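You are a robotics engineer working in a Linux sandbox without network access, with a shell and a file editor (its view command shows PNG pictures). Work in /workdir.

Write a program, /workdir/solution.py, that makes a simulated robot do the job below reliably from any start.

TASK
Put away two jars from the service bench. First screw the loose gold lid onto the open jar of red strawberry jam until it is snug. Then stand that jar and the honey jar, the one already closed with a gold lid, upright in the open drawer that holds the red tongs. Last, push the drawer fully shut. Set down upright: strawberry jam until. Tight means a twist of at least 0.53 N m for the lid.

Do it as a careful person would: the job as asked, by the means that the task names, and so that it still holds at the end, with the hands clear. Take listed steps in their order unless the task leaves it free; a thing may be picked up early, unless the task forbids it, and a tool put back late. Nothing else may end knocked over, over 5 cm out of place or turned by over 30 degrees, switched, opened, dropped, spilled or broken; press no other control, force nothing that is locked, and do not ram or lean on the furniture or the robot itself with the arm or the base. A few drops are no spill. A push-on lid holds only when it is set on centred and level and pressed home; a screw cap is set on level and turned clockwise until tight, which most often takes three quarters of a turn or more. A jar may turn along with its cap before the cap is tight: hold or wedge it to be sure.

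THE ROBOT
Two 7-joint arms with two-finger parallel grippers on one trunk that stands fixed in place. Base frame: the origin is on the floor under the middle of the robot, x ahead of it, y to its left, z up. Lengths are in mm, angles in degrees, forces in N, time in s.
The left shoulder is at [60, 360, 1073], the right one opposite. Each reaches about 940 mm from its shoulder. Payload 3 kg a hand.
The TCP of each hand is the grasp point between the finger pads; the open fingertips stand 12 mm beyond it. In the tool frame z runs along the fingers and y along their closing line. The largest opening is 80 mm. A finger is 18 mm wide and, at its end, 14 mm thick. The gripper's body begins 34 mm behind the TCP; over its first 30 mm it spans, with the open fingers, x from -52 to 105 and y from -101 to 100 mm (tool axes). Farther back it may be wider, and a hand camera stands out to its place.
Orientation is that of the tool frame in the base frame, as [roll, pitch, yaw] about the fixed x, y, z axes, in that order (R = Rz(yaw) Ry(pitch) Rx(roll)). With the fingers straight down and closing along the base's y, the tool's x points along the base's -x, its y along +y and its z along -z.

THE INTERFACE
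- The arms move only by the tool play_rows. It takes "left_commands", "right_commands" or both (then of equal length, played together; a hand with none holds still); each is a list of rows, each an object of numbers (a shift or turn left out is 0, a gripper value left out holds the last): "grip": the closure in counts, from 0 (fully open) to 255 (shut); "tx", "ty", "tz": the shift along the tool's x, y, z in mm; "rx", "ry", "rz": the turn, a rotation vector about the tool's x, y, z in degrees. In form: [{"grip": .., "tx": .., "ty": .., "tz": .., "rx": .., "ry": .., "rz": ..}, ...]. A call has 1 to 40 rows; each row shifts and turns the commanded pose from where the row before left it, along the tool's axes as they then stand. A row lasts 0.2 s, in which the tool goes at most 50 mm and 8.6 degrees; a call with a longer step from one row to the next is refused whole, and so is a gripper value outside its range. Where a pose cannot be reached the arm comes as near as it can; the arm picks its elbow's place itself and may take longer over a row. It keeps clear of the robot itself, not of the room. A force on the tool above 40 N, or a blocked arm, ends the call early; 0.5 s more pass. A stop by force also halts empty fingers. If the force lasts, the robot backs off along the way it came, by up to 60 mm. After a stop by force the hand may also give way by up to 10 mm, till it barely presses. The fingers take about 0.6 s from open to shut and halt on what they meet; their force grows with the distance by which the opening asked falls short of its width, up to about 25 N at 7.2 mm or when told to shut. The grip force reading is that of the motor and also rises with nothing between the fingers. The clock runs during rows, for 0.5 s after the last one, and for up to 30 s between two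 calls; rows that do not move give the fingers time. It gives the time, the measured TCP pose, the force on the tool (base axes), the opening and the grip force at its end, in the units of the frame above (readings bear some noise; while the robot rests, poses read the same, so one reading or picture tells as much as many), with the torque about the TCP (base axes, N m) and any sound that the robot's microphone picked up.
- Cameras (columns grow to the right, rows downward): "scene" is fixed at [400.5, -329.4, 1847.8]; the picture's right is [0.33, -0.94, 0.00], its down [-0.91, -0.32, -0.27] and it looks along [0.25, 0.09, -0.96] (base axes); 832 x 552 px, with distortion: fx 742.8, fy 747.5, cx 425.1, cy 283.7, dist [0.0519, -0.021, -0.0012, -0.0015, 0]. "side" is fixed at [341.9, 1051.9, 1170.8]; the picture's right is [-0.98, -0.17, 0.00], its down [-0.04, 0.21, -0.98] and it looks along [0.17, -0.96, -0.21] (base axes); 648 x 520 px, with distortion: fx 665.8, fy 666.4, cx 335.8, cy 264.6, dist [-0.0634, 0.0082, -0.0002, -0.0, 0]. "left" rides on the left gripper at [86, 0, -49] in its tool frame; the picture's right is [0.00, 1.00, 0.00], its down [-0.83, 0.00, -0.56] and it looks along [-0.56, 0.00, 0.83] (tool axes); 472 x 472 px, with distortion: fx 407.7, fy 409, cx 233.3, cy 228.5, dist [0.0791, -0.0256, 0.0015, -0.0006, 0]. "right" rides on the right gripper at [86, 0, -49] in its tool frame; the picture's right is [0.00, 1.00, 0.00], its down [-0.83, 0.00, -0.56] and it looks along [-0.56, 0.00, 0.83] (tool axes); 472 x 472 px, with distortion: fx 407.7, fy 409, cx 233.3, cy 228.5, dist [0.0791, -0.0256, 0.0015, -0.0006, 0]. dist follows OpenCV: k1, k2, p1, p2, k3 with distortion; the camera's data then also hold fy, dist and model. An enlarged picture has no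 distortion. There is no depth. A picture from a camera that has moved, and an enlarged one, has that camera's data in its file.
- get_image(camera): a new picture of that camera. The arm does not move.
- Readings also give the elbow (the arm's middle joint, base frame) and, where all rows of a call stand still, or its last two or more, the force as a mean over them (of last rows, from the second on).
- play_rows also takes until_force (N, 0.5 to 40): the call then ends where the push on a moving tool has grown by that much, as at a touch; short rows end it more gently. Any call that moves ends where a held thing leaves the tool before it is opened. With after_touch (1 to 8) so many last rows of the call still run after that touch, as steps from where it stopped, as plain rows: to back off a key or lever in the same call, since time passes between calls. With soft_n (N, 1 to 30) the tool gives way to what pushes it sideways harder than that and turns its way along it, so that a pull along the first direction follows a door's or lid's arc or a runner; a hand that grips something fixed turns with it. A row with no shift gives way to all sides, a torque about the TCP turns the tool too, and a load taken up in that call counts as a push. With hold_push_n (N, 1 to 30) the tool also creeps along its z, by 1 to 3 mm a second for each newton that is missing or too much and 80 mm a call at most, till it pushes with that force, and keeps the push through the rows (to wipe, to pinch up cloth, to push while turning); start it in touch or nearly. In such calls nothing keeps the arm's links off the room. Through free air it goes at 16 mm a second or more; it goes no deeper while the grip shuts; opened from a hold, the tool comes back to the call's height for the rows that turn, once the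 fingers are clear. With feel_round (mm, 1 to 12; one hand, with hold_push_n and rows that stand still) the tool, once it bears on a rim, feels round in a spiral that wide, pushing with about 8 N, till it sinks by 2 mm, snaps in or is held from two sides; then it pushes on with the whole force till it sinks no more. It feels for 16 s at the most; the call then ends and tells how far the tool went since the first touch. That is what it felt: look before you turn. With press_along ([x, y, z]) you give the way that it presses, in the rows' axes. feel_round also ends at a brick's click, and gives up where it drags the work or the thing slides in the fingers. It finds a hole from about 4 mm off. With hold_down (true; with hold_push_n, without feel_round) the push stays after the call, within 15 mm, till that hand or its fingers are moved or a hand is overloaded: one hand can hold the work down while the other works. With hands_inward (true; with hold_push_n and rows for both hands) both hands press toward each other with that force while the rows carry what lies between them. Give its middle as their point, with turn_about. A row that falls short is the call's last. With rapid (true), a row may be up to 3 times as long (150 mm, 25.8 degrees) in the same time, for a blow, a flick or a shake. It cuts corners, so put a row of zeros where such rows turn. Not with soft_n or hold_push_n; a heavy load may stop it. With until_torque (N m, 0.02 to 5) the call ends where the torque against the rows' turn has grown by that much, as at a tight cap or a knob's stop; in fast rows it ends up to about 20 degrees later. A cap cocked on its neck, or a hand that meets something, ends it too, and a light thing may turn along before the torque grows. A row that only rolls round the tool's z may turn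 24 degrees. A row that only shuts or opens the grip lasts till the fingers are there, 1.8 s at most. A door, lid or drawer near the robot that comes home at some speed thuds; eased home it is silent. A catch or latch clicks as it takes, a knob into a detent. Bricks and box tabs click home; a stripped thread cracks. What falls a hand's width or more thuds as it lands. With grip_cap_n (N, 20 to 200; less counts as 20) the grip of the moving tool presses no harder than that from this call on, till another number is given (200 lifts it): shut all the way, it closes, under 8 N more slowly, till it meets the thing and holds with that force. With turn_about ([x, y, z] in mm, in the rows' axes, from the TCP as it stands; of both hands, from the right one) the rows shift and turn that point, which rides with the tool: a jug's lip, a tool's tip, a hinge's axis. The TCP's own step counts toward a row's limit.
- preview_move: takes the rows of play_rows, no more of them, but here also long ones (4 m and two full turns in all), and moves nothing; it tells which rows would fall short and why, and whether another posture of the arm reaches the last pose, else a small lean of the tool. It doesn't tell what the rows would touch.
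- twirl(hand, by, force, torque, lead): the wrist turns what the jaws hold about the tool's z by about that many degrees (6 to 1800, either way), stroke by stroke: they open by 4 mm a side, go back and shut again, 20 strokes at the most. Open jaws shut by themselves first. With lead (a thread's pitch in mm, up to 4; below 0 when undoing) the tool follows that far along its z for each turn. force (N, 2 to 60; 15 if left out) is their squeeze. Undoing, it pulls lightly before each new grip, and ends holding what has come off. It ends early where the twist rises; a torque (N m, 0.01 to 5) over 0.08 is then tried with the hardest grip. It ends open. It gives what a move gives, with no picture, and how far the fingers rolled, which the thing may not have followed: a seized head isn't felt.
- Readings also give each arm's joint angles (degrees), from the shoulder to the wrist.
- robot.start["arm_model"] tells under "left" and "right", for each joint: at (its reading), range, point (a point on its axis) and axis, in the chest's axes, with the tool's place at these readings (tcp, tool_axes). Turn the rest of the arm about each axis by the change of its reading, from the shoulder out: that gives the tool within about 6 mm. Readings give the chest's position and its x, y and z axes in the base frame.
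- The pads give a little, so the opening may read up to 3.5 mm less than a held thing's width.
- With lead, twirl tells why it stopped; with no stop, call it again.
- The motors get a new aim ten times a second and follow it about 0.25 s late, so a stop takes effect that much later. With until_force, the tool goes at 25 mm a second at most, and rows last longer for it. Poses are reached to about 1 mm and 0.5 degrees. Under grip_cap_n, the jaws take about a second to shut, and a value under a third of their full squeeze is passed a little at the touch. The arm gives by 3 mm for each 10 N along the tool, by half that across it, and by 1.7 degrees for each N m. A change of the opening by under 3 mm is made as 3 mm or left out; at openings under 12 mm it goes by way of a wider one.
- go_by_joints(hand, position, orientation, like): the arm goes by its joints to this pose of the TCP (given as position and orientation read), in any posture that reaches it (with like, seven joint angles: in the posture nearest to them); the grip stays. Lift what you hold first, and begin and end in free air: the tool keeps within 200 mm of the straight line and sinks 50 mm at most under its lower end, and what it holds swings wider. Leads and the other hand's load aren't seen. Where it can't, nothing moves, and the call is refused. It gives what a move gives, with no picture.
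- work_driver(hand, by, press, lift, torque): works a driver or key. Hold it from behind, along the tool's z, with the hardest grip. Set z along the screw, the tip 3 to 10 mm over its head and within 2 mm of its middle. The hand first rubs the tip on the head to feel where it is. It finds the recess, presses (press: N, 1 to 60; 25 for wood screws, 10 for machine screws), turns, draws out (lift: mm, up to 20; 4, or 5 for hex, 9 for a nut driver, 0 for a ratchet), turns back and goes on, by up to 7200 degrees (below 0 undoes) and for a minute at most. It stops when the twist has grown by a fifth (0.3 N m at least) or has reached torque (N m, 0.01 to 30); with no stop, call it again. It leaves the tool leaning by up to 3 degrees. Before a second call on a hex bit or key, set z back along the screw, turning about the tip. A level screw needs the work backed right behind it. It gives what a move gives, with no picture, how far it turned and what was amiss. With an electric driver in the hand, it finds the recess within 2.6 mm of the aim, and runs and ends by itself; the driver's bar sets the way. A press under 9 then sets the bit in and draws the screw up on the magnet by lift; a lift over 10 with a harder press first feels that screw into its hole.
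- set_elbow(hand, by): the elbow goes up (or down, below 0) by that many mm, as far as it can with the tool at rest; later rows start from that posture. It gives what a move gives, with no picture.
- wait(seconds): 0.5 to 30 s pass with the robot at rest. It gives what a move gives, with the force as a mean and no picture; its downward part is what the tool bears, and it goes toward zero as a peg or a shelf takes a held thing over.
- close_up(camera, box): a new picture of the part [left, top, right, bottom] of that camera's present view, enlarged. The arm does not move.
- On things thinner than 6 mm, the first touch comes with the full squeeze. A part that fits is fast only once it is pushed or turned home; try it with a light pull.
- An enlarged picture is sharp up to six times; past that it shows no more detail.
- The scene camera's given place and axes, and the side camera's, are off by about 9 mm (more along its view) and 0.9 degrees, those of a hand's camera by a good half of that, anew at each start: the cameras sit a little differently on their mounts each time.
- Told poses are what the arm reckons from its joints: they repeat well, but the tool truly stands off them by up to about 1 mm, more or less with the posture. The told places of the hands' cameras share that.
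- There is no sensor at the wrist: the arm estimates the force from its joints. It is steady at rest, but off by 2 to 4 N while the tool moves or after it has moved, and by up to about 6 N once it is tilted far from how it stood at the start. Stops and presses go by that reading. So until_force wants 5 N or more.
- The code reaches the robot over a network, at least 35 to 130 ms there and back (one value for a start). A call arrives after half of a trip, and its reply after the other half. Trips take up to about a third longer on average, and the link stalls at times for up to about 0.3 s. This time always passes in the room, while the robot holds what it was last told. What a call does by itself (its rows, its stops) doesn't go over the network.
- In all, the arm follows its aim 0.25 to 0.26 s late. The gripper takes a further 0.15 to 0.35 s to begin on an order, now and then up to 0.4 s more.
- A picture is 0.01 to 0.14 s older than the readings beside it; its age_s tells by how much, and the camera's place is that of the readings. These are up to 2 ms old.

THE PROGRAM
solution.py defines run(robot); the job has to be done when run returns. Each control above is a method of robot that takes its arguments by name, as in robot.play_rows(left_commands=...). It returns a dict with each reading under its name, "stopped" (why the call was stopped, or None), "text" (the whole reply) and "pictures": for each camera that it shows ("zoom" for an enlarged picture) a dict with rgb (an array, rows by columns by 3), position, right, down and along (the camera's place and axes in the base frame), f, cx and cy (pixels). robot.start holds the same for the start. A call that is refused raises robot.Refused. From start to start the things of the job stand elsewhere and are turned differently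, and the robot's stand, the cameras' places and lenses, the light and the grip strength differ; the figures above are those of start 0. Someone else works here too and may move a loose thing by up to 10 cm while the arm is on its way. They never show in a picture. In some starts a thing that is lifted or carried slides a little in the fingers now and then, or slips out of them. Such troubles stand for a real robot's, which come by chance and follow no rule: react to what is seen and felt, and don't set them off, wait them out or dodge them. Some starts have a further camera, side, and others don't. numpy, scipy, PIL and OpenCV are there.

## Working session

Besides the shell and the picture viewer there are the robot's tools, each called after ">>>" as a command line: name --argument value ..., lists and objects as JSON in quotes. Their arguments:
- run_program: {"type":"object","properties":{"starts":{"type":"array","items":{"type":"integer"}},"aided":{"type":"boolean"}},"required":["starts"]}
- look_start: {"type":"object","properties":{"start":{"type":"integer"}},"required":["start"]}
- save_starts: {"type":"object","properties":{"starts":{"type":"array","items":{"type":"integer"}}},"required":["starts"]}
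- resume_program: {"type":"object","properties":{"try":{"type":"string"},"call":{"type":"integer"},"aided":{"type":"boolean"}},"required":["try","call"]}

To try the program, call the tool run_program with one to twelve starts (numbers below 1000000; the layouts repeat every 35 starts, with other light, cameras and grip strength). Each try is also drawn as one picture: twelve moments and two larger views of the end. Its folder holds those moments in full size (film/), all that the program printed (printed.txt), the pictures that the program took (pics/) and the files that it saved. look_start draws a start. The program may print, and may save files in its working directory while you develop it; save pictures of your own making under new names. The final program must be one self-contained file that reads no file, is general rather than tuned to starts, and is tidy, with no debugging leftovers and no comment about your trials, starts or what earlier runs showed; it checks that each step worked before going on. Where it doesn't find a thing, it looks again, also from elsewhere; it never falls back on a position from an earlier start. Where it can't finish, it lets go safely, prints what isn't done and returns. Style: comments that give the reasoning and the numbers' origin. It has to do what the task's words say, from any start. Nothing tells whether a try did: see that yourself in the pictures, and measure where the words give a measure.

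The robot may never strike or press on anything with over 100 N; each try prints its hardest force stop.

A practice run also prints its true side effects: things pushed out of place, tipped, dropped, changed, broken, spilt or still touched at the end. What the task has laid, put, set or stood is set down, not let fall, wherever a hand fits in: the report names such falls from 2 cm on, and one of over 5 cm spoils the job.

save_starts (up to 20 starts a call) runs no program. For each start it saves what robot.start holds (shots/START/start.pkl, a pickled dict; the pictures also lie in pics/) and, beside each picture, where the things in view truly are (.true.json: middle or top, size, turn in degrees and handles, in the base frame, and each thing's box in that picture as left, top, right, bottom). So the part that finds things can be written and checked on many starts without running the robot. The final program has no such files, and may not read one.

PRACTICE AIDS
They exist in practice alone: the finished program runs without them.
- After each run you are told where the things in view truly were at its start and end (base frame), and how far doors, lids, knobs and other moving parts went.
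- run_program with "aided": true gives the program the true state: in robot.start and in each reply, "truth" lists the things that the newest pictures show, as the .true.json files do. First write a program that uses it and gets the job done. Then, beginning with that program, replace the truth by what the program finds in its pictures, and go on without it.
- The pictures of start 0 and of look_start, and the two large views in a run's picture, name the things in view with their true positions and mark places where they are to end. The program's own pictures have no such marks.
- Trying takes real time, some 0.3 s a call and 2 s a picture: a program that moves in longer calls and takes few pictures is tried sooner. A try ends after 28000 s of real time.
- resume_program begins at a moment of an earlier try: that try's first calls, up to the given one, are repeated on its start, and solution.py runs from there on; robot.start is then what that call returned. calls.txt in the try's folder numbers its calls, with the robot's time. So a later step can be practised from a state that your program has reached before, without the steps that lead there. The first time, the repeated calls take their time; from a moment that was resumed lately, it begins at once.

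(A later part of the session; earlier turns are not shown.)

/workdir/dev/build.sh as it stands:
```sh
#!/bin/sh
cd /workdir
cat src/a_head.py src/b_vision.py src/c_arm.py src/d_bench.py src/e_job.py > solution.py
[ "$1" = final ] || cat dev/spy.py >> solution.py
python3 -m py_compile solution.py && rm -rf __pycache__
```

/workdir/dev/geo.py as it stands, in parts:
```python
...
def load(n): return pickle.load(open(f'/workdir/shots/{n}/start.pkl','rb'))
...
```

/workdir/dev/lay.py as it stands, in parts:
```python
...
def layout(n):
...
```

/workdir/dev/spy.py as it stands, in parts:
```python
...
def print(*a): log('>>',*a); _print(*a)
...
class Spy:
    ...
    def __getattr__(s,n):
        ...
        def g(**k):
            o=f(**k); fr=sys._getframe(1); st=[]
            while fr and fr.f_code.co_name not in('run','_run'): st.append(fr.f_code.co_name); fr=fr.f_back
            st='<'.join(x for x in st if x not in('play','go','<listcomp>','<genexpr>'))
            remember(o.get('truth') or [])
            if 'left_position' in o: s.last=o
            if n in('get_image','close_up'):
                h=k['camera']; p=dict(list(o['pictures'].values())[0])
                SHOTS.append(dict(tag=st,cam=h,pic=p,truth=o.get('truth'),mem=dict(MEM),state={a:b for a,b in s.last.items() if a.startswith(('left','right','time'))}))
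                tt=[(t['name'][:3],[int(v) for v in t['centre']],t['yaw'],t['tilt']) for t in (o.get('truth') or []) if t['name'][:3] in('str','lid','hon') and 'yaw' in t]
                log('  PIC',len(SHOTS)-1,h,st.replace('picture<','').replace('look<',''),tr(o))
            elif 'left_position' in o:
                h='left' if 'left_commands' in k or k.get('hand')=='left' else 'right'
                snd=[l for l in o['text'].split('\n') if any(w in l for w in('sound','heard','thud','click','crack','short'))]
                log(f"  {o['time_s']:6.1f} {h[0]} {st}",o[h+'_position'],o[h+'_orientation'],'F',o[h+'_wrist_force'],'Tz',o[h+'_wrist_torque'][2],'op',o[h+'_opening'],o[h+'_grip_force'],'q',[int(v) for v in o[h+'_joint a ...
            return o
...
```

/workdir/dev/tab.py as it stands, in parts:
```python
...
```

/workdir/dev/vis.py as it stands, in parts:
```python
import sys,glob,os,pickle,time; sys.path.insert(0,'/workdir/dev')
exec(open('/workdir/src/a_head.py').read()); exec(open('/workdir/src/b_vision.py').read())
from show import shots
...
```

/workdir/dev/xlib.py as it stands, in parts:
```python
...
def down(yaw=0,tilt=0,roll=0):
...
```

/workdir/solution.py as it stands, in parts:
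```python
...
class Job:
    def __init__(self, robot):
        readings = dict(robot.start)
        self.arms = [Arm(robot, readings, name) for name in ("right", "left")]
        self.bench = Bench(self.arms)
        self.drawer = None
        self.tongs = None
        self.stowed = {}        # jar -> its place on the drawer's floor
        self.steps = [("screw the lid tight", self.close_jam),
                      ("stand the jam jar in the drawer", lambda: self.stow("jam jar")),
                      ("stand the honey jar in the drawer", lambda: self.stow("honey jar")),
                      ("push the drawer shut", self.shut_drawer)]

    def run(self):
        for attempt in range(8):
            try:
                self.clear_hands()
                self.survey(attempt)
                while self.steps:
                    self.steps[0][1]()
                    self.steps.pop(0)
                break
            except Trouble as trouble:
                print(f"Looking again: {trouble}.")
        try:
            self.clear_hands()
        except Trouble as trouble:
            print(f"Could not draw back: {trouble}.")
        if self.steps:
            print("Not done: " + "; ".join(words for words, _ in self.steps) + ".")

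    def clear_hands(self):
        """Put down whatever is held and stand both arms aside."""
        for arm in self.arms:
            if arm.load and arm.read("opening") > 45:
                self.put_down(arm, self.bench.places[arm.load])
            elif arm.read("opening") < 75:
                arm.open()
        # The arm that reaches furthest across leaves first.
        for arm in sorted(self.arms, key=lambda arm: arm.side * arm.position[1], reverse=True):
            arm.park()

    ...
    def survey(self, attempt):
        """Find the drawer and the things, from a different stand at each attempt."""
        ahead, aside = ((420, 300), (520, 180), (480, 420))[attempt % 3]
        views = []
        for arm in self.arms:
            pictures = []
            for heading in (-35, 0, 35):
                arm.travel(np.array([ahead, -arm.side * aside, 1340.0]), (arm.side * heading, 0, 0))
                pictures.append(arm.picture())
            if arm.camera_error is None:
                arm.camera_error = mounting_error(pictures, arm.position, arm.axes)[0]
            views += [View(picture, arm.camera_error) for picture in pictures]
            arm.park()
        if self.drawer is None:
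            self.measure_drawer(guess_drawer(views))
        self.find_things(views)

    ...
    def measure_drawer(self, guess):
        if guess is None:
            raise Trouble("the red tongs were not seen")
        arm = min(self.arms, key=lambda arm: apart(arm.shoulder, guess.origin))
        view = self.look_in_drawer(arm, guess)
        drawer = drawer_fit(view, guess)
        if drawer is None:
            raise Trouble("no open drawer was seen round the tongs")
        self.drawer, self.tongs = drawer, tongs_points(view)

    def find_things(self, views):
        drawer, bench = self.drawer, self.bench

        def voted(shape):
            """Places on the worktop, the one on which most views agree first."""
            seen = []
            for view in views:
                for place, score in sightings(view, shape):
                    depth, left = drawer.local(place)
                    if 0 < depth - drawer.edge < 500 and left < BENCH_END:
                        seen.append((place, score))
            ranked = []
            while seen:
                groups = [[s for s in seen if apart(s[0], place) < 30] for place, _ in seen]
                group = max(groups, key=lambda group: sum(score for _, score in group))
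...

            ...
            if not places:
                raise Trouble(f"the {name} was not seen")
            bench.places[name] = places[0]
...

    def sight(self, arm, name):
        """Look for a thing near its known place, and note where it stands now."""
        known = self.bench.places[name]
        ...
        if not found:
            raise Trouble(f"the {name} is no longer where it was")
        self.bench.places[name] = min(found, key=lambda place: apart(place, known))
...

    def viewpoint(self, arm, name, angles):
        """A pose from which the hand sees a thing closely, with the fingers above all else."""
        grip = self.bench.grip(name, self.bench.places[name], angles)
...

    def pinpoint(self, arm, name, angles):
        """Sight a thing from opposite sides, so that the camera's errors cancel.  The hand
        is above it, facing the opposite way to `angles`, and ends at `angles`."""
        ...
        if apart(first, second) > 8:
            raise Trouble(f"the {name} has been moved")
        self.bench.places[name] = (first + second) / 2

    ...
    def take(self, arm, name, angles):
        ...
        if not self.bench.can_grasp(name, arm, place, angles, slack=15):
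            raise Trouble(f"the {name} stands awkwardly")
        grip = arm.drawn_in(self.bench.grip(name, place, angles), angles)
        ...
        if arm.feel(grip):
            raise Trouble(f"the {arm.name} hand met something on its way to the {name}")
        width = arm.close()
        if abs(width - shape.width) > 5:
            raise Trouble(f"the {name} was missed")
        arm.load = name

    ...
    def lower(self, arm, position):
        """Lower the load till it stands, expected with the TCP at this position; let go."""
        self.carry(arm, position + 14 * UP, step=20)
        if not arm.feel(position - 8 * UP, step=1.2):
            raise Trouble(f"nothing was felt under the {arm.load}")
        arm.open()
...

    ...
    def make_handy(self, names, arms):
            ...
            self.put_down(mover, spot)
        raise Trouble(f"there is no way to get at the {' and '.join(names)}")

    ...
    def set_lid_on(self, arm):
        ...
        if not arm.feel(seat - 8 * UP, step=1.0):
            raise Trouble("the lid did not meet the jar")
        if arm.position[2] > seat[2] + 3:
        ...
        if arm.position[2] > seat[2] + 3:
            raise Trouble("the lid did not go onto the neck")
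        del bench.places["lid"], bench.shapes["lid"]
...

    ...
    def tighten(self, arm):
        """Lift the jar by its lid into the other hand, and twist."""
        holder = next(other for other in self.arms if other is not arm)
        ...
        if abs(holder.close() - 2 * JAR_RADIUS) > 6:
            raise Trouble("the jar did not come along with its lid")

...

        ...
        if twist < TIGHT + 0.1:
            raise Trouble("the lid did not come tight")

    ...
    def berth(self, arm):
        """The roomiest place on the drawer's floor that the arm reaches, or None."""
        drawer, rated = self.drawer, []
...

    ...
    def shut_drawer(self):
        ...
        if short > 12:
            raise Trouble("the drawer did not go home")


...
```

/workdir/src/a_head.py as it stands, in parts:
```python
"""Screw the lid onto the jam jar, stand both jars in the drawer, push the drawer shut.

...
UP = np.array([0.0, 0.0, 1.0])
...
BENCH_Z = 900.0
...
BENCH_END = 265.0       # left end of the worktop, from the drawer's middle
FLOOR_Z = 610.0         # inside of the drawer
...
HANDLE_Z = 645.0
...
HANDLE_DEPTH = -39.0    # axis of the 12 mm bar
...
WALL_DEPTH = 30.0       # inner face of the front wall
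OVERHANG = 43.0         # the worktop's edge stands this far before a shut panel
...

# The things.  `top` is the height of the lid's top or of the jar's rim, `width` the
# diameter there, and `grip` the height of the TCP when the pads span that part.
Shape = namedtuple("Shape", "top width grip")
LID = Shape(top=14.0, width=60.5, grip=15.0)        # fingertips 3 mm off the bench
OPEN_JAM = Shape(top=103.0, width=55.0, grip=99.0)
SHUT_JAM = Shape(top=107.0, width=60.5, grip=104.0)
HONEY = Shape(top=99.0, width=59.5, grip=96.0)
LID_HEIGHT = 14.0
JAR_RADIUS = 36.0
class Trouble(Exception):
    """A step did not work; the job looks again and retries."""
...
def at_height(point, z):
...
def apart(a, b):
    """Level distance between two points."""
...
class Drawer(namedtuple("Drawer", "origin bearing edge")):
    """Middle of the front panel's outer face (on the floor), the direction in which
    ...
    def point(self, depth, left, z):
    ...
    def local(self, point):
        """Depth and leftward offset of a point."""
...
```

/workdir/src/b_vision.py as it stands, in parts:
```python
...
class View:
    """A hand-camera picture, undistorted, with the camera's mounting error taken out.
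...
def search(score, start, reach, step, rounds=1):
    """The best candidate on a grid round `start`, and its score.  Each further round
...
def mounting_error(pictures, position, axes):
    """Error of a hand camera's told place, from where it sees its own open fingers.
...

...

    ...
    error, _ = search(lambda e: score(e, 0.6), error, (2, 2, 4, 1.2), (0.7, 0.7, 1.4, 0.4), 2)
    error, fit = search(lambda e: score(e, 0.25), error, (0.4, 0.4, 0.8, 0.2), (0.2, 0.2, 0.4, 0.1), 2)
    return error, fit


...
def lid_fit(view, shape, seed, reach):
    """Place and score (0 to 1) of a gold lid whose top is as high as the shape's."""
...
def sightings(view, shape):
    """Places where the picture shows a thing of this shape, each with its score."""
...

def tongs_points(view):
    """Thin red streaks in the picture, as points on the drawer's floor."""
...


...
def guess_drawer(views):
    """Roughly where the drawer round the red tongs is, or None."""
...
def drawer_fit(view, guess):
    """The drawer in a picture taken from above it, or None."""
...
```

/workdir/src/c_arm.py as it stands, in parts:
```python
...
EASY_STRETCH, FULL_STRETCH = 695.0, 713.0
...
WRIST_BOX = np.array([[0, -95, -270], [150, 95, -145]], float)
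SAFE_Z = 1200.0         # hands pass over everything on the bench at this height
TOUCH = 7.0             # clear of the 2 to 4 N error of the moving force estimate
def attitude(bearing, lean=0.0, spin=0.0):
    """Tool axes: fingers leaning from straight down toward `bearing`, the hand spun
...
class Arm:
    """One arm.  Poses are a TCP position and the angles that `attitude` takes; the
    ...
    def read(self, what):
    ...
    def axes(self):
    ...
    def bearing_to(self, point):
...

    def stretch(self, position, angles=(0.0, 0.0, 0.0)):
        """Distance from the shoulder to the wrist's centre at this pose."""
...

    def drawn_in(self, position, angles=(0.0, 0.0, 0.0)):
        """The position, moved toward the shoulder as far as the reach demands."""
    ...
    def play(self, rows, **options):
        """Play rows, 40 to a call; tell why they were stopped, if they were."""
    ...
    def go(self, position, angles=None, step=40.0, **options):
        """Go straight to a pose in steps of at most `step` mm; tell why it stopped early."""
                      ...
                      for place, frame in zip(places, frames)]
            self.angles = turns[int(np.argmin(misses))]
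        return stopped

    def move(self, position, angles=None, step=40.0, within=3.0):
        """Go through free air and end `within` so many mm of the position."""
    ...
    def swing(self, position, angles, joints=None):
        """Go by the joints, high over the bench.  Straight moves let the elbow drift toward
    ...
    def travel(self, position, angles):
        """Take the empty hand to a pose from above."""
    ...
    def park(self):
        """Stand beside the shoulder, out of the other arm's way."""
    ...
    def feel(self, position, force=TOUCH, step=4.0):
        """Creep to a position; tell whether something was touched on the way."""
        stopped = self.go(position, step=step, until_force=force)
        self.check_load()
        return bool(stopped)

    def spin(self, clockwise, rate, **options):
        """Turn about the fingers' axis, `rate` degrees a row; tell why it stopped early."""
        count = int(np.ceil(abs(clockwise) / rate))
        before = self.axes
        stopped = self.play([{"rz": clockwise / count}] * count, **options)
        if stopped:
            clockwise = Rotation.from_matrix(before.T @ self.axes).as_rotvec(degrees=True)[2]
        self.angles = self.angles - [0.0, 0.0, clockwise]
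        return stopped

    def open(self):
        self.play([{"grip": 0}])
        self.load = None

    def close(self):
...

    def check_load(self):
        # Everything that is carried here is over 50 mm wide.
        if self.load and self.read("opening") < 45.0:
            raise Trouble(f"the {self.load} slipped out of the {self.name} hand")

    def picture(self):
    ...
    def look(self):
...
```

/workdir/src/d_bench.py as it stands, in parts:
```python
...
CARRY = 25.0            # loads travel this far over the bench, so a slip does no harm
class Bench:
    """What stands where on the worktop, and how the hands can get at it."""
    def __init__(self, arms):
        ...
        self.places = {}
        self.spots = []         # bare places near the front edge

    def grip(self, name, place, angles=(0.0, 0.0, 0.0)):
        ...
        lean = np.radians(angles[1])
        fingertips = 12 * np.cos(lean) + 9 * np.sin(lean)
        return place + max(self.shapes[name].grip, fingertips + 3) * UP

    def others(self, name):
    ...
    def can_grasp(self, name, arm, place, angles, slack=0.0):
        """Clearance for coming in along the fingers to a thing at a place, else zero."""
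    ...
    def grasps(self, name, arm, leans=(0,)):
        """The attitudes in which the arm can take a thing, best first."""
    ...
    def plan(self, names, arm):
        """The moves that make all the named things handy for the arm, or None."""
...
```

```bash
cd /workdir && cat > dev/push.py <<'EOF'
import sys,pickle; sys.path.insert(0,'/workdir/dev')
for f in('a_head','b_vision','c_arm','d_bench'): exec(open(f'/workdir/src/{f}.py').read())
from lay import layout
from xlib import Kin
class Rb: pass
rb=Rb(); rb.start=pickle.load(open('shots/1/start.pkl','rb'))
arms=[Arm(rb,dict(rb.start),h) for h in('right','left')]
seen=set()
for n in range(35):
    T,f,o,b,loc=layout(n); key=(round(o[0]),round(o[1]))
    if key in seen: continue
    seen.add(key); D=Drawer(o,b,197); s=f'{n:2d} {key} {b:.0f}'
    for a in arms:
        for left in(-70,0,70):
            p0=D.point(-76,left,645); p1=D.point(184,left,645)
            s+=f' |{a.name[0]}{left:+3d} d{apart(p0,a.shoulder):.0f} s{a.stretch(p0,(b,12,0)):.0f}-{a.stretch(p1,(b,28,0)):.0f}'
    print(s)
EOF
python3 dev/push.py; python3 - <<'EOF'
import json,glob,numpy as np,sys
sys.path.insert(0,'/workdir/dev')
from lay import layout
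from tab import truth
names={}
for n in range(35):
    T,f,o,b,loc=layout(n)
    for k,v in T.items():
        if 'centre' in v and k not in('lid','hlid','strawberry jam jar','honey jar'): names.setdefault(k,[]).append((n,loc(v),v.get('size')))
for k,v in names.items(): print(k,len(v),v[:3])
EOF
```

```text
 0 (389, -223) -0 |r-70 d262 s277-446 |r +0 d288 s291-457 |r+70 d327 s316-476 |l-70 d700 s641-738 |l +0 d636 s580-685 |l+70 d572 s521-635
 1 (389, 77) -0 |r-70 d446 s409-545 |r +0 d505 s460-586 |r+70 d567 s516-631 |l-70 d434 s399-538 |l +0 d380 s354-504 |l+70 d331 s318-478
 2 (339, 227) -0 |r-70 d555 s508-609 |r +0 d621 s569-661 |r+70 d688 s631-716 |l-70 d287 s291-438 |l +0 d243 s267-419 |l+70 d213 s257-409
 4 (542, -362) -45 |r-70 d378 s353-508 |r +0 d431 s396-540 |r+70 d488 s445-577 |l-70 d811 s726-934 |l +0 d793 s708-920 |l+70 d781 s696-911
 6 (439, -73) -0 |r-70 d373 s347-517 |r +0 d417 s382-543 |r+70 d468 s425-575 |l-70 d587 s532-660 |l +0 d528 s479-616 |l+70 d473 s429-578
 7 (289, 77) -0 |r-70 d398 s374-481 |r +0 d463 s429-526 |r+70 d530 s488-575 |l-70 d385 s364-473 |l +0 d322 s316-436 |l+70 d262 s278-407
 9 (389, 277) -0 |r-70 d621 s566-673 |r +0 d685 s627-725 |r+70 d751 s689-780 |l-70 d296 s295-461 |l +0 d266 s279-448 |l+70 d253 s274-443
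10 (389, 177) -0 |r-70 d531 s484-605 |r +0 d594 s541-652 |r+70 d658 s601-703 |l-70 d358 s338-492 |l +0 d312 s306-468 |l+70 d277 s285-453
13 (339, 127) -0 |r-70 d464 s427-542 |r +0 d528 s483-588 |r+70 d593 s543-638 |l-70 d365 s345-478 |l +0 d309 s305-448 |l+70 d260 s276-426
14 (489, 177) -0 |r-70 d585 s528-671 |r +0 d643 s582-714 |r+70 d702 s638-761 |l-70 d434 s394-569 |l +0 d398 s364-547 |l+70 d371 s344-532
16 (389, -23) -0 |r-70 d368 s345-497 |r +0 d421 s388-529 |r+70 d479 s438-568 |l-70 d519 s473-596 |l +0 d459 s420-554 |l+70 d402 s373-518
17 (439, 27) -0 |r-70 d439 s400-556 |r +0 d492 s446-591 |r+70 d548 s497-631 |l-70 d504 s457-599 |l +0 d450 s410-563 |l+70 d401 s369-533
22 (539, -173) -0 |r-70 d420 s380-575 |r +0 d444 s400-590 |r+70 d478 s429-610 |l-70 d725 s658-791 |l +0 d668 s603-746 |l+70 d614 s552-705
25 (489, -23) -0 |r-70 d443 s401-574 |r +0 d488 s440-603 |r+70 d539 s485-637 |l-70 d574 s518-663 |l +0 d521 s469-625 |l+70 d472 s426-592
30 (362, 118) 45 |r-70 d478 s426-631 |r +0 d491 s437-639 |r+70 d513 s457-653 |l-70 d456 s434-459 |l +0 d386 s376-406 |l+70 d316 s323-358
33 (439, 77) -0 |r-70 d476 s432-580 |r +0 d532 s482-619 |r+70 d591 s536-662 |l-70 d465 s423-573 |l +0 d415 s380-541 |l+70 d370 s345-516
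34 (489, 77) -0 |r-70 d509 s459-617 |r +0 d562 s506-654 |r+70 d618 s558-695 |l-70 d499 s450-610 |l +0 d452 s409-580 |l+70 d412 s376-556
second left service bench drawer 35 [(0, (93, 0), None), (1, (93, 0), None), (2, (93, 0), None)]
toast rack 19 [(0, (329, 156), [150.0, 76.0, 120.0]), (1, (264, 93), [150.0, 76.0, 120.0]), (3, (329, 143), [150.0, 76.0, 120.0])]
slice of bread 3 [(2, (361, -537), None), (3, (361, -537), None), (9, (361, -537), None)]
sandwich press switch 1 [(3, (413, -357), None)]
toaster cancel button 2 [(7, (439, 123), None), (30, (440, 122), None)]
toaster browning dial 2 [(7, (436, 63), None), (30, (436, 62), None)]
```

```bash
cd /workdir && python3 - <<'EOF'
import re
def sub(f,a,b):
    s=open(f).read(); assert s.count(a)==1,(f,a,s.count(a)); open(f,'w').write(s.replace(a,b))
sub('src/a_head.py','''# The things.  `top` is the height of the lid's top or of the jar's rim, `width` the
# diameter there, and `grip` the height of the TCP when the pads span that part.
Shape = namedtuple("Shape", "top width grip")
LID = Shape(top=14.0, width=60.5, grip=15.0)        # fingertips 3 mm off the bench
OPEN_JAM = Shape(top=103.0, width=55.0, grip=99.0)
SHUT_JAM = Shape(top=107.0, width=60.5, grip=104.0)
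HONEY = Shape(top=99.0, width=59.5, grip=96.0)
''','''# The things.  `top` is the height of the lid's top or of the jar's rim and `width` the
# diameter there.  `tips` is how low the fingertips go to hold that part: just clear of
# the bench or of the jar's shoulder, on which they would drag the jar as they open.
Shape = namedtuple("Shape", "top width tips")
LID = Shape(top=14.0, width=60.5, tips=3.0)
OPEN_JAM = Shape(top=103.0, width=55.0, tips=91.5)
SHUT_JAM = Shape(top=107.0, width=60.5, tips=95.0)
HONEY = Shape(top=99.0, width=59.5, tips=84.0)
''')
sub('src/d_bench.py','''        fingertips = 12 * np.cos(lean) + 9 * np.sin(lean)
        return place + max(self.shapes[name].grip, fingertips + 3) * UP
''','''        # A fingertip ends 12 mm beyond the TCP and is 18 mm wide.
        return place + (self.shapes[name].tips + 12 * np.cos(lean) + 9 * np.sin(lean)) * UP
''')
sub('src/d_bench.py','''        self.spots = []         # bare places near the front edge
''','''        self.spots = []         # places along the front edge to which things may be moved
''')
sub('src/c_arm.py','''            self.angles = turns[int(np.argmin(misses))]
        return stopped
''','''            self.angles = turns[int(np.argmin(misses))]
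        self.check_load(stopped)
        return stopped
''')
sub('src/c_arm.py','''        stopped = self.go(position, step=step, until_force=force)
        self.check_load()
        return bool(stopped)
''','''        return bool(self.go(position, step=step, until_force=force))
''')
sub('src/c_arm.py','''        """Turn about the fingers' axis, `rate` degrees a row; tell why it stopped early."""
        count = int(np.ceil(abs(clockwise) / rate))
        before = self.axes
        stopped = self.play([{"rz": clockwise / count}] * count, **options)
        if stopped:
            clockwise = Rotation.from_matrix(before.T @ self.axes).as_rotvec(degrees=True)[2]
        self.angles = self.angles - [0.0, 0.0, clockwise]
        return stopped

    def open(self):
        self.play([{"grip": 0}])
        self.load = None
''','''        """Turn about the fingers' axis, `rate` degrees a row; give the angle turned."""
        count = int(np.ceil(clockwise / rate))
        before = self.axes
        stopped = self.play([{"rz": clockwise / count}] * count, **options)
        turn = before.T @ self.axes
        turned = (np.degrees(np.arctan2(turn[1, 0], turn[0, 0])) + 20) % 360 - 20
        self.angles = self.angles - [0.0, 0.0, turned]
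        self.check_load(stopped)
        return turned

    def open(self):
        self.load = None
        self.play([{"grip": 0}])
''')
sub('src/c_arm.py','''    def check_load(self):
        # Everything that is carried here is over 50 mm wide.
        if self.load and self.read("opening") < 45.0:
            raise Trouble(f"the {self.load} slipped out of the {self.name} hand")
''','''    def check_load(self, stopped):
        # Everything that is carried here is over 50 mm wide.
        if self.load and (self.read("opening") < 48.0 or "left the tool" in (stopped or "")):
            name, self.load = self.load, None
            raise Trouble(f"the {name} slipped out of the {self.name} hand")
''')
EOF
cat > src/e_job.py <<'EOF'
# -------------------------------------------------------------------------- the job

SEATED = 111.0          # TCP over the bench when the lid rests on the start of the thread
STROKE = 300.0          # nearly all of joint 7's range; the thread takes some 260 degrees
MEETING = np.array([540.0, 0.0, 1200.0])    # midway between the arms, clear of the bench
TIGHT = 0.53            # N m, from the task
TWIST_AIM = 0.8         # TIGHT plus twice the error of the wrists' torque estimates
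ATTEMPTS = 12


class Job:
    def __init__(self, robot):
        self.robot = robot
        readings = dict(robot.start)
        self.arms = [Arm(robot, readings, name) for name in ("right", "left")]
        self.bench = Bench(self.arms)
        self.close_looks = {}   # thing -> its place as last seen from near by
        self.drawer = None
        self.tongs = None       # points that the tongs cover on the drawer's floor
        self.stowed = {}        # jar -> its place on the drawer's floor
        self.pushes = 0
        self.steps = [("screw the lid tight", self.close_jam),
                      ("stand the jam jar in the drawer", lambda: self.stow("jam jar")),
                      ("stand the honey jar in the drawer", lambda: self.stow("honey jar")),
                      ("push the drawer shut", self.shut_drawer)]

    def run(self):
        """Work through the steps.  After any trouble, start from a fresh look at the bench."""
        for attempt in range(ATTEMPTS):
            try:
                self.clear_hands()
                if len(self.stowed) < 2:
                    self.survey(attempt)
                while self.steps:
                    self.steps[0][1]()
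                    self.steps.pop(0)
                break
            except (Trouble, self.robot.Refused) as trouble:
                print(f"Trying again: {trouble}.")
        try:
            self.clear_hands()
        except (Trouble, self.robot.Refused) as trouble:
            print(f"Could not draw back: {trouble}.")
        if self.steps:
            print("Not done: " + "; ".join(words for words, _ in self.steps) + ".")

    def clear_hands(self):
        """Put down whatever is held and stand both arms aside."""
        for arm in self.arms:
            if arm.load:
                self.put_down(arm, self.bench.places[arm.load])
            elif arm.read("opening") < 75:
                arm.open()
        # The arm that reaches furthest across leaves first.
        for arm in sorted(self.arms, key=lambda arm: arm.side * arm.position[1], reverse=True):
            arm.park()

    def other_arm(self, arm):
        return next(other for other in self.arms if other is not arm)

    # ---- looking

    def survey(self, attempt):
        """Find the drawer and the things, from a different stand at each attempt."""
        ahead, aside = ((420, 300), (520, 180), (480, 420))[attempt % 3]
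        views = []
        for arm in self.arms:
            pictures = []
            for heading in (-35, 0, 35):
                arm.travel(np.array([ahead, -arm.side * aside, 1340.0]), (arm.side * heading, 0, 0))
                pictures.append(arm.picture())
            if arm.camera_error is None:
                arm.camera_error = mounting_error(pictures, arm.position, arm.axes)
            views += [View(picture, arm.camera_error) for picture in pictures]
            arm.park()
        if self.drawer is None:
            self.measure_drawer(guess_drawer(views))
        self.find_things(views)

    def look_in_drawer(self, arm, drawer):
        # Leaning back by 22 degrees turns the camera's slanted view almost straight down.
        self.other_arm(arm).park()
        arm.travel(drawer.point(90, 0, 1130), (drawer.bearing, -22, 0))
        return arm.look()

    def measure_drawer(self, guess):
        if guess is None:
            raise Trouble("the red tongs were not seen")
        arm = min(self.arms, key=lambda arm: apart(arm.shoulder, guess.origin))
        view = self.look_in_drawer(arm, guess)
        drawer = drawer_fit(view, guess)
        if drawer is None:
            raise Trouble("no open drawer was seen round the tongs")
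        self.drawer, self.tongs = drawer, tongs_points(view)
        self.bench.spots = [drawer.point(drawer.edge + depth, left, BENCH_Z)
                            for depth in range(48, 190, 20)
                            for left in range(-800, int(BENCH_END) - 55, 20)]

    def find_things(self, views):
        bench = self.bench
        lids = agreed_places(views, LID, self.drawer)
        capped = agreed_places(views, HONEY, self.drawer)
        if "jam jar" not in self.stowed and lids and len(capped) < 2:
            bench.shapes.update({"lid": LID, "jam jar": OPEN_JAM})
        if "lid" in bench.shapes:
            seen = {"lid": lids, "jam jar": agreed_places(views, OPEN_JAM, self.drawer),
                    "honey jar": capped}
        elif "jam jar" in self.stowed:
            seen = {"honey jar": capped}
        else:
            # Shut, the jars look alike from above; each is the one nearer its last place.
            capped = sorted(capped[:2], key=lambda place: apart(place, bench.places["jam jar"])
                            - apart(place, bench.places["honey jar"]))
            seen = {"jam jar": capped[:1], "honey jar": capped[1:]}
        for name, places in seen.items():
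            if not places:
                raise Trouble(f"the {name} was not seen")
        for name, places in seen.items():
            # A close look is worth more than a distant one that may only be a little off.
            close = self.close_looks.get(name, places[0])
            bench.places[name] = close if apart(close, places[0]) < 40 else places[0]

    def sight(self, arm, name):
        """Look for a thing near its known place, and note where it stands now."""
        known = self.bench.places[name]
        found = [place for place, score in sightings(arm.look(), self.bench.shapes[name])
                 if score > 0.5 and apart(place, known) < 130]
        if not found:
            self.close_looks.pop(name, None)
            raise Trouble(f"the {name} is no longer where it was")
        place = min(found, key=lambda place: apart(place, known))
        self.bench.places[name] = self.close_looks[name] = place
        return place

    def viewpoint(self, arm, name, angles):
        """A pose from which the hand sees a thing closely, with the fingers above all else."""
        grip = self.bench.grip(name, self.bench.places[name], angles)
        position = grip - 70 * attitude(*angles)[:, 2]
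        return arm.drawn_in(at_height(position, 1060 if angles[1] or name == "lid" else 1080), angles)

    def inspect(self, arm, name, angles):
        """Sight a thing from its viewpoint, following it if it stands off its known place."""
        for _ in range(3):
            known = self.bench.places[name]
            arm.move(self.viewpoint(arm, name, angles), angles)
            if apart(self.sight(arm, name), known) < 20:
                return self.bench.places[name]
        raise Trouble(f"the {name} does not stay in its place")

    def pinpoint(self, arm, name, angles):
        """Sight a thing from opposite sides, so that the camera's errors cancel."""
        first = self.inspect(arm, name, arm.opposite(angles))
        second = self.inspect(arm, name, angles)
        if apart(first, second) > 8:
            raise Trouble(f"the {name} has been moved")
        self.bench.places[name] = (first + second) / 2

    # ---- handling

    def fetch(self, arm, name, angles, exactly=False):
        """Go to a thing, look at it closely, come in along the fingers and grip it."""
        bench = self.bench
        self.other_arm(arm).park()
        first = arm.opposite(angles) if exactly else angles
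        arm.travel(self.viewpoint(arm, name, first), first)
        (self.pinpoint if exactly else self.inspect)(arm, name, angles)
        if not bench.can_grasp(name, arm, bench.places[name], angles, slack=15):
            raise Trouble(f"the {name} stands awkwardly")
        grip = arm.drawn_in(bench.grip(name, bench.places[name], angles), angles)
        if angles[1]:
            arm.move(grip - 60 * attitude(*angles)[:, 2], step=15)
        if arm.feel(grip):
            raise Trouble(f"the {arm.name} hand met something on its way to the {name}")
        if abs(arm.close() - bench.shapes[name].width) > 5:
            raise Trouble(f"the {name} was missed")
        arm.load = name

    def lower(self, arm, position):
        """Lower the load till it stands, expected with the TCP at this position; let go."""
        arm.move(position + 14 * UP, step=20)
        if not arm.feel(position - 8 * UP, step=1.2):
            raise Trouble(f"nothing was felt under the {arm.load}")
        arm.open()
        arm.move(arm.position - 60 * arm.axes[:, 2], step=15, within=8)

    def put_down(self, arm, spot):
        """Set the load down on the bench."""
        name, angles = arm.load, (arm.bearing_to(spot), *arm.angles[1:])
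        grip = self.bench.grip(name, spot, angles)
        height = max(arm.position[2], grip[2] + CARRY)
        arm.move(arm.drawn_in(at_height(arm.position, height), arm.angles), step=10)
        arm.move(arm.drawn_in(at_height(grip, height), angles), angles)
        self.lower(arm, grip)
        self.bench.places[name] = self.close_looks[name] = spot

    def make_handy(self, names):
        """Rearrange the bench till an arm that reaches the drawer can work on these things;
        give that arm."""
        arms = [arm for arm in self.arms if self.berth(arm) is not None]
        for _ in range(6):
            plans = [(shifts, arm) for arm in arms
                     if (shifts := self.bench.plan(names, arm)) is not None]
            if not plans:
                break
            shifts, arm = min(plans, key=lambda plan: (len(plan[0]), sum(
                apart(plan[1].shoulder, self.bench.places[name]) for name in names)))
            if not shifts:
                return arm
            name, mover, angles, spot = shifts[0]
            self.fetch(mover, name, angles)
            self.put_down(mover, spot)
        raise Trouble(f"there is no way to get at the {' and '.join(names)}")

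    # ---- the lid

    def close_jam(self):
        bench = self.bench
        arm = self.make_handy([name for name in ("jam jar", "lid") if name in bench.shapes])
        wound_up = arm.wound_up(bench.places["jam jar"])
        if "lid" in bench.shapes:
            self.set_lid_on(arm, wound_up)
        else:
            self.fetch(arm, "jam jar", wound_up, exactly=True)
        # Pressed onto the bench, the jar stays behind till the lid has run down the thread.
        if arm.spin(STROKE, 10, hold_push_n=12) < STROKE - 60:
            raise Trouble("the lid could not be run down")
        self.tighten(arm)

    def set_lid_on(self, arm, angles):
        bench = self.bench
        self.fetch(arm, "lid", bench.grasps("lid", arm)[0], exactly=True)
        arm.move(arm.drawn_in(at_height(arm.position, 1060)), step=15)
        self.pinpoint(arm, "jam jar", angles)
        if not bench.can_grasp("jam jar", arm, bench.places["jam jar"], angles, slack=15):
            raise Trouble("the jam jar stands awkwardly")
        seat = bench.places["jam jar"] + SEATED * UP
        arm.move(seat + 16 * UP, step=12, within=0.7)
        if not arm.feel(seat - 8 * UP, step=1.0):
            raise Trouble("the lid did not meet the jar")
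        # A lid that is off centre by more than its play lands on the rim, 7 mm too high.
        if arm.position[2] > seat[2] + 3:
            arm.check_load(arm.play([{}] * 4, hold_push_n=8, feel_round=5))
        if arm.position[2] > seat[2] + 3:
            raise Trouble("the lid did not go onto the neck")
        del bench.places["lid"], bench.shapes["lid"]
        bench.shapes["jam jar"] = SHUT_JAM
        arm.load = "jam jar"

    def tighten(self, arm):
        """Lift the jar by its lid into the other hand, and twist."""
        holder = self.other_arm(arm)
        arm.move(arm.position + 20 * UP, step=5)
        # The holder comes in level from its own side, its camera underneath, and takes
        # the glass near its foot with the middle of the pads.
        inward = np.array([0.0, holder.side, 0.0])
        hold = MEETING - 70 * UP - 6 * inward
        beside = hold - 140 * inward
        aside = beside - 100 * inward + 70 * UP
        holder.swing(aside, (holder.side * 90, 89.9, 0), LEVEL_POSTURE)
        try:
            arm.move(arm.drawn_in(at_height(arm.position, MEETING[2])))
            arm.move(MEETING, (arm.bearing_to(MEETING), 0, arm.side * 45 + 90))
            holder.move(beside)
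            holder.move(hold, step=12)
            if abs(holder.close() - 2 * JAR_RADIUS) > 6:
                raise Trouble("the jar did not come along with its lid")
            twist = self.twist(arm, holder)
        finally:
            holder.open()
            if apart(holder.position, aside) > 50:
                holder.move(beside, step=20)
                holder.move(aside)
            holder.park()
        if twist < TIGHT + 0.1:
            raise Trouble("the lid did not come tight")

    def twist(self, arm, holder):
        """Turn the lid in small steps till it is tight; give the highest torque reached."""
        def torque():
            # Both wrists bear the same twist, and their errors are independent.
            return (arm.read("wrist_torque")[2] - holder.read("wrist_torque")[2]) / 2

        # The glass may turn in the holder till it wedges, so a pause in the rise is no end.
        slack, highest = torque(), 0.0
        for step in range(70):
            arm.spin(3, 1.5)
            highest = max(highest, torque() - slack)
            if highest > TWIST_AIM:
                break
        print("twist", round(highest, 2), step)
        return highest

    # ---- the drawer

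    def berth(self, arm):
        """The roomiest place on the drawer's floor that the arm reaches, or None."""
        drawer, rated = self.drawer, []
        # The wrist passes the worktop's edge at 100 mm, and the open hand the side walls.
        for depth in range(70, int(drawer.edge) - 100, 4):
            for left in range(-140, 141, 10):
                place = drawer.point(depth, left, FLOOR_Z)
                to_tongs = np.linalg.norm(self.tongs[:, :2] - place[:2], axis=1).min(initial=np.inf)
                room = min(depth - WALL_DEPTH, to_tongs) - JAR_RADIUS
                # The open fingers need 62 mm beside the jar, and the other jar's lid 31.
                if (room > 8 and arm.stretch(place + 100 * UP) < EASY_STRETCH
                        and all(apart(place, other) > 115 for other in self.stowed.values())):
                    rated.append((min(room, 18) - apart(place, arm.shoulder) / 100, tuple(place)))
        return np.array(max(rated)[1]) if rated else None

    def stow(self, name):
        bench, drawer = self.bench, self.drawer
        if name not in self.stowed:
            arm = next((arm for arm in self.arms if arm.load == name), None)
            if arm is None:
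                arm = self.make_handy([name])
                self.fetch(arm, name, bench.grasps(name, arm)[0])
                arm.move(arm.position + CARRY * UP, step=8)
            place = self.berth(arm)
            # The camera faces the robot: on the other side it would hit the worktop.
            bearing = arm.bearing_to(place)
            angles = (bearing, 0, drawer.bearing - bearing)
            if arm.position[2] < 1130 and bench.others(name):
                arm.move(arm.drawn_in(at_height(arm.position, 1130)))
            arm.move(at_height(place, arm.position[2]), angles)
            try:
                self.lower(arm, bench.grip(name, place))
            finally:
                if not arm.load:
                    self.stowed[name] = place
                    del bench.places[name]
            arm.move(arm.position + 30 * UP)
            if self.stands_in_drawer(name, arm.look()):
                return
        arm = min(self.arms, key=lambda arm: apart(arm.shoulder, drawer.origin))
        if not self.stands_in_drawer(name, self.look_in_drawer(arm, drawer)):
            raise Trouble(f"the {name} is not seen standing in the drawer")

    def stands_in_drawer(self, name, view):
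        """Whether the jar's lid shows level and at its full height over the drawer's floor."""
        shape = self.bench.shapes[name]
        sunk = shape._replace(top=shape.top + FLOOR_Z - BENCH_Z)
        place, score = lid_fit(view, sunk, self.stowed[name], 40)
        print("stowed", round(apart(place, self.stowed[name]), 1), round(score, 2))
        if score > 0.4:
            self.stowed[name] = at_height(place, FLOOR_Z)
        return score > 0.4

    def shut_drawer(self):
        """Push the handle with shut fingers, leaning so that the wrist clears the worktop."""
        drawer = self.drawer
        touch = HANDLE_DEPTH - 17       # the bar's radius and half a leaning finger
        home = touch + drawer.edge + OVERHANG
        leaning = (drawer.bearing, 28, 0)
        # So low down, an arm works best about 500 mm from its shoulder; nearer, it folds
        # up.  If one way fails, the next best is taken.
        ways = [(arm, left) for arm in self.arms for left in (-60, 0, 60)
                if arm.stretch(drawer.point(home, left, HANDLE_Z), leaning) < EASY_STRETCH]
        if not ways:
            raise Trouble("the drawer's handle is out of reach")
        ways.sort(key=lambda way: abs(apart(drawer.point(touch, way[1], 0), way[0].shoulder) - 520))
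        arm, left = ways[self.pushes % len(ways)]
        self.pushes += 1
        self.other_arm(arm).park()
        arm.travel(drawer.point(touch - 20, left, 800), (drawer.bearing, 0, 0))
        arm.close()
        try:
            arm.move(drawer.point(touch - 20, left, HANDLE_Z), (drawer.bearing, 12, 0), step=20)
            # The runners and the catch take up to 25 N; the last stretch is eased home.
            for depth, step in ((touch + 100, 6), (home - 15, 6)):
                arm.go(drawer.point(depth, left, HANDLE_Z), leaning, step, until_force=33)
            met = arm.go(drawer.point(home + 20, left, HANDLE_Z), leaning, 1, until_force=22)
            short = home - drawer.local(arm.position)[0]
            print("short", round(short, 1), met is not None)
        finally:
            # Back out from under the worktop before anything else moves the arm.
            depth = min(drawer.local(arm.position)[0] - 10, home - 120)
            arm.move(drawer.point(depth, left, arm.position[2] + 10), step=15, within=15)
        if not met or short > 12:
            raise Trouble("the drawer did not go home")


def run(robot):
    Job(robot).run()
EOF
python3 - <<'EOF'
def sub(f,a,b):
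    s=open(f).read(); assert s.count(a)==1,(f,a,s.count(a)); open(f,'w').write(s.replace(a,b))
sub('/workdir/src/b_vision.py','''    error, fit = search(lambda e: score(e, 0.25), error, (0.4, 0.4, 0.8, 0.2), (0.2, 0.2, 0.4, 0.1), 2)
    return error, fit
''','''    return search(lambda e: score(e, 0.25), error, (0.4, 0.4, 0.8, 0.2), (0.2, 0.2, 0.4, 0.1), 2)[0]
''')
sub('/workdir/src/b_vision.py','''def tongs_points(view):''','''def agreed_places(views, shape, drawer):
    """Places on the worktop with a thing of this shape; first, where most views agree."""
    seen = []
    for view in views:
        for place, score in sightings(view, shape):
            depth, left = drawer.local(place)
            if 0 < depth - drawer.edge < 500 and left < BENCH_END:
                seen.append((place, score))
    places = []
    while seen:
        groups = [[other for other in seen if apart(other[0], place) < 30] for place, _ in seen]
        members, scores = zip(*max(groups, key=lambda group: sum(score for _, score in group)))
        places.append(np.average(members, axis=0, weights=scores))
        seen = [other for other in seen if apart(other[0], places[-1]) > 60]
    return places


def tongs_points(view):''')
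sub('/workdir/src/c_arm.py','''    def stretch(self, position''','''    def opposite(self, angles):
        """The attitude half a turn away that lies within joint 7's range."""
        return (*angles[:2], angles[2] + (180 if angles[2] < self.side * 45 else -180))

    def wound_up(self, place):
        """The upright attitude over a place from which a full clockwise stroke starts."""
        return (self.bearing_to(place), 0, self.side * 45 + STROKE / 2)

    def stretch(self, position''')
sub('/workdir/src/e_job.py','''STROKE = 300.0          # nearly all of joint 7's range; the thread takes some 260 degrees
''','')
sub('/workdir/src/c_arm.py','''SAFE_Z = 1200.0 ''','''LEVEL_POSTURE = [0, 0, 0, 126, 100, 78, -132]   # joints of a hand that points at the other
STROKE = 300.0          # nearly all of joint 7's range; the lid's thread takes about 260
SAFE_Z = 1200.0 ''')
EOF
dev/build.sh && python3 dev/plan.py 0 0
```

```text
4 U=r jam:r0>181 U=r hon:r62>172  0.3s
22 U=r jam:r50>152 U=r hon:r35>107  1.1s
25 U=r jam:r62>173 U=r hon:r20>74  0.9s
31 U=r jam:r35>117 U=r hon:l20>199  0.5s
bad 0 shifts 30
```

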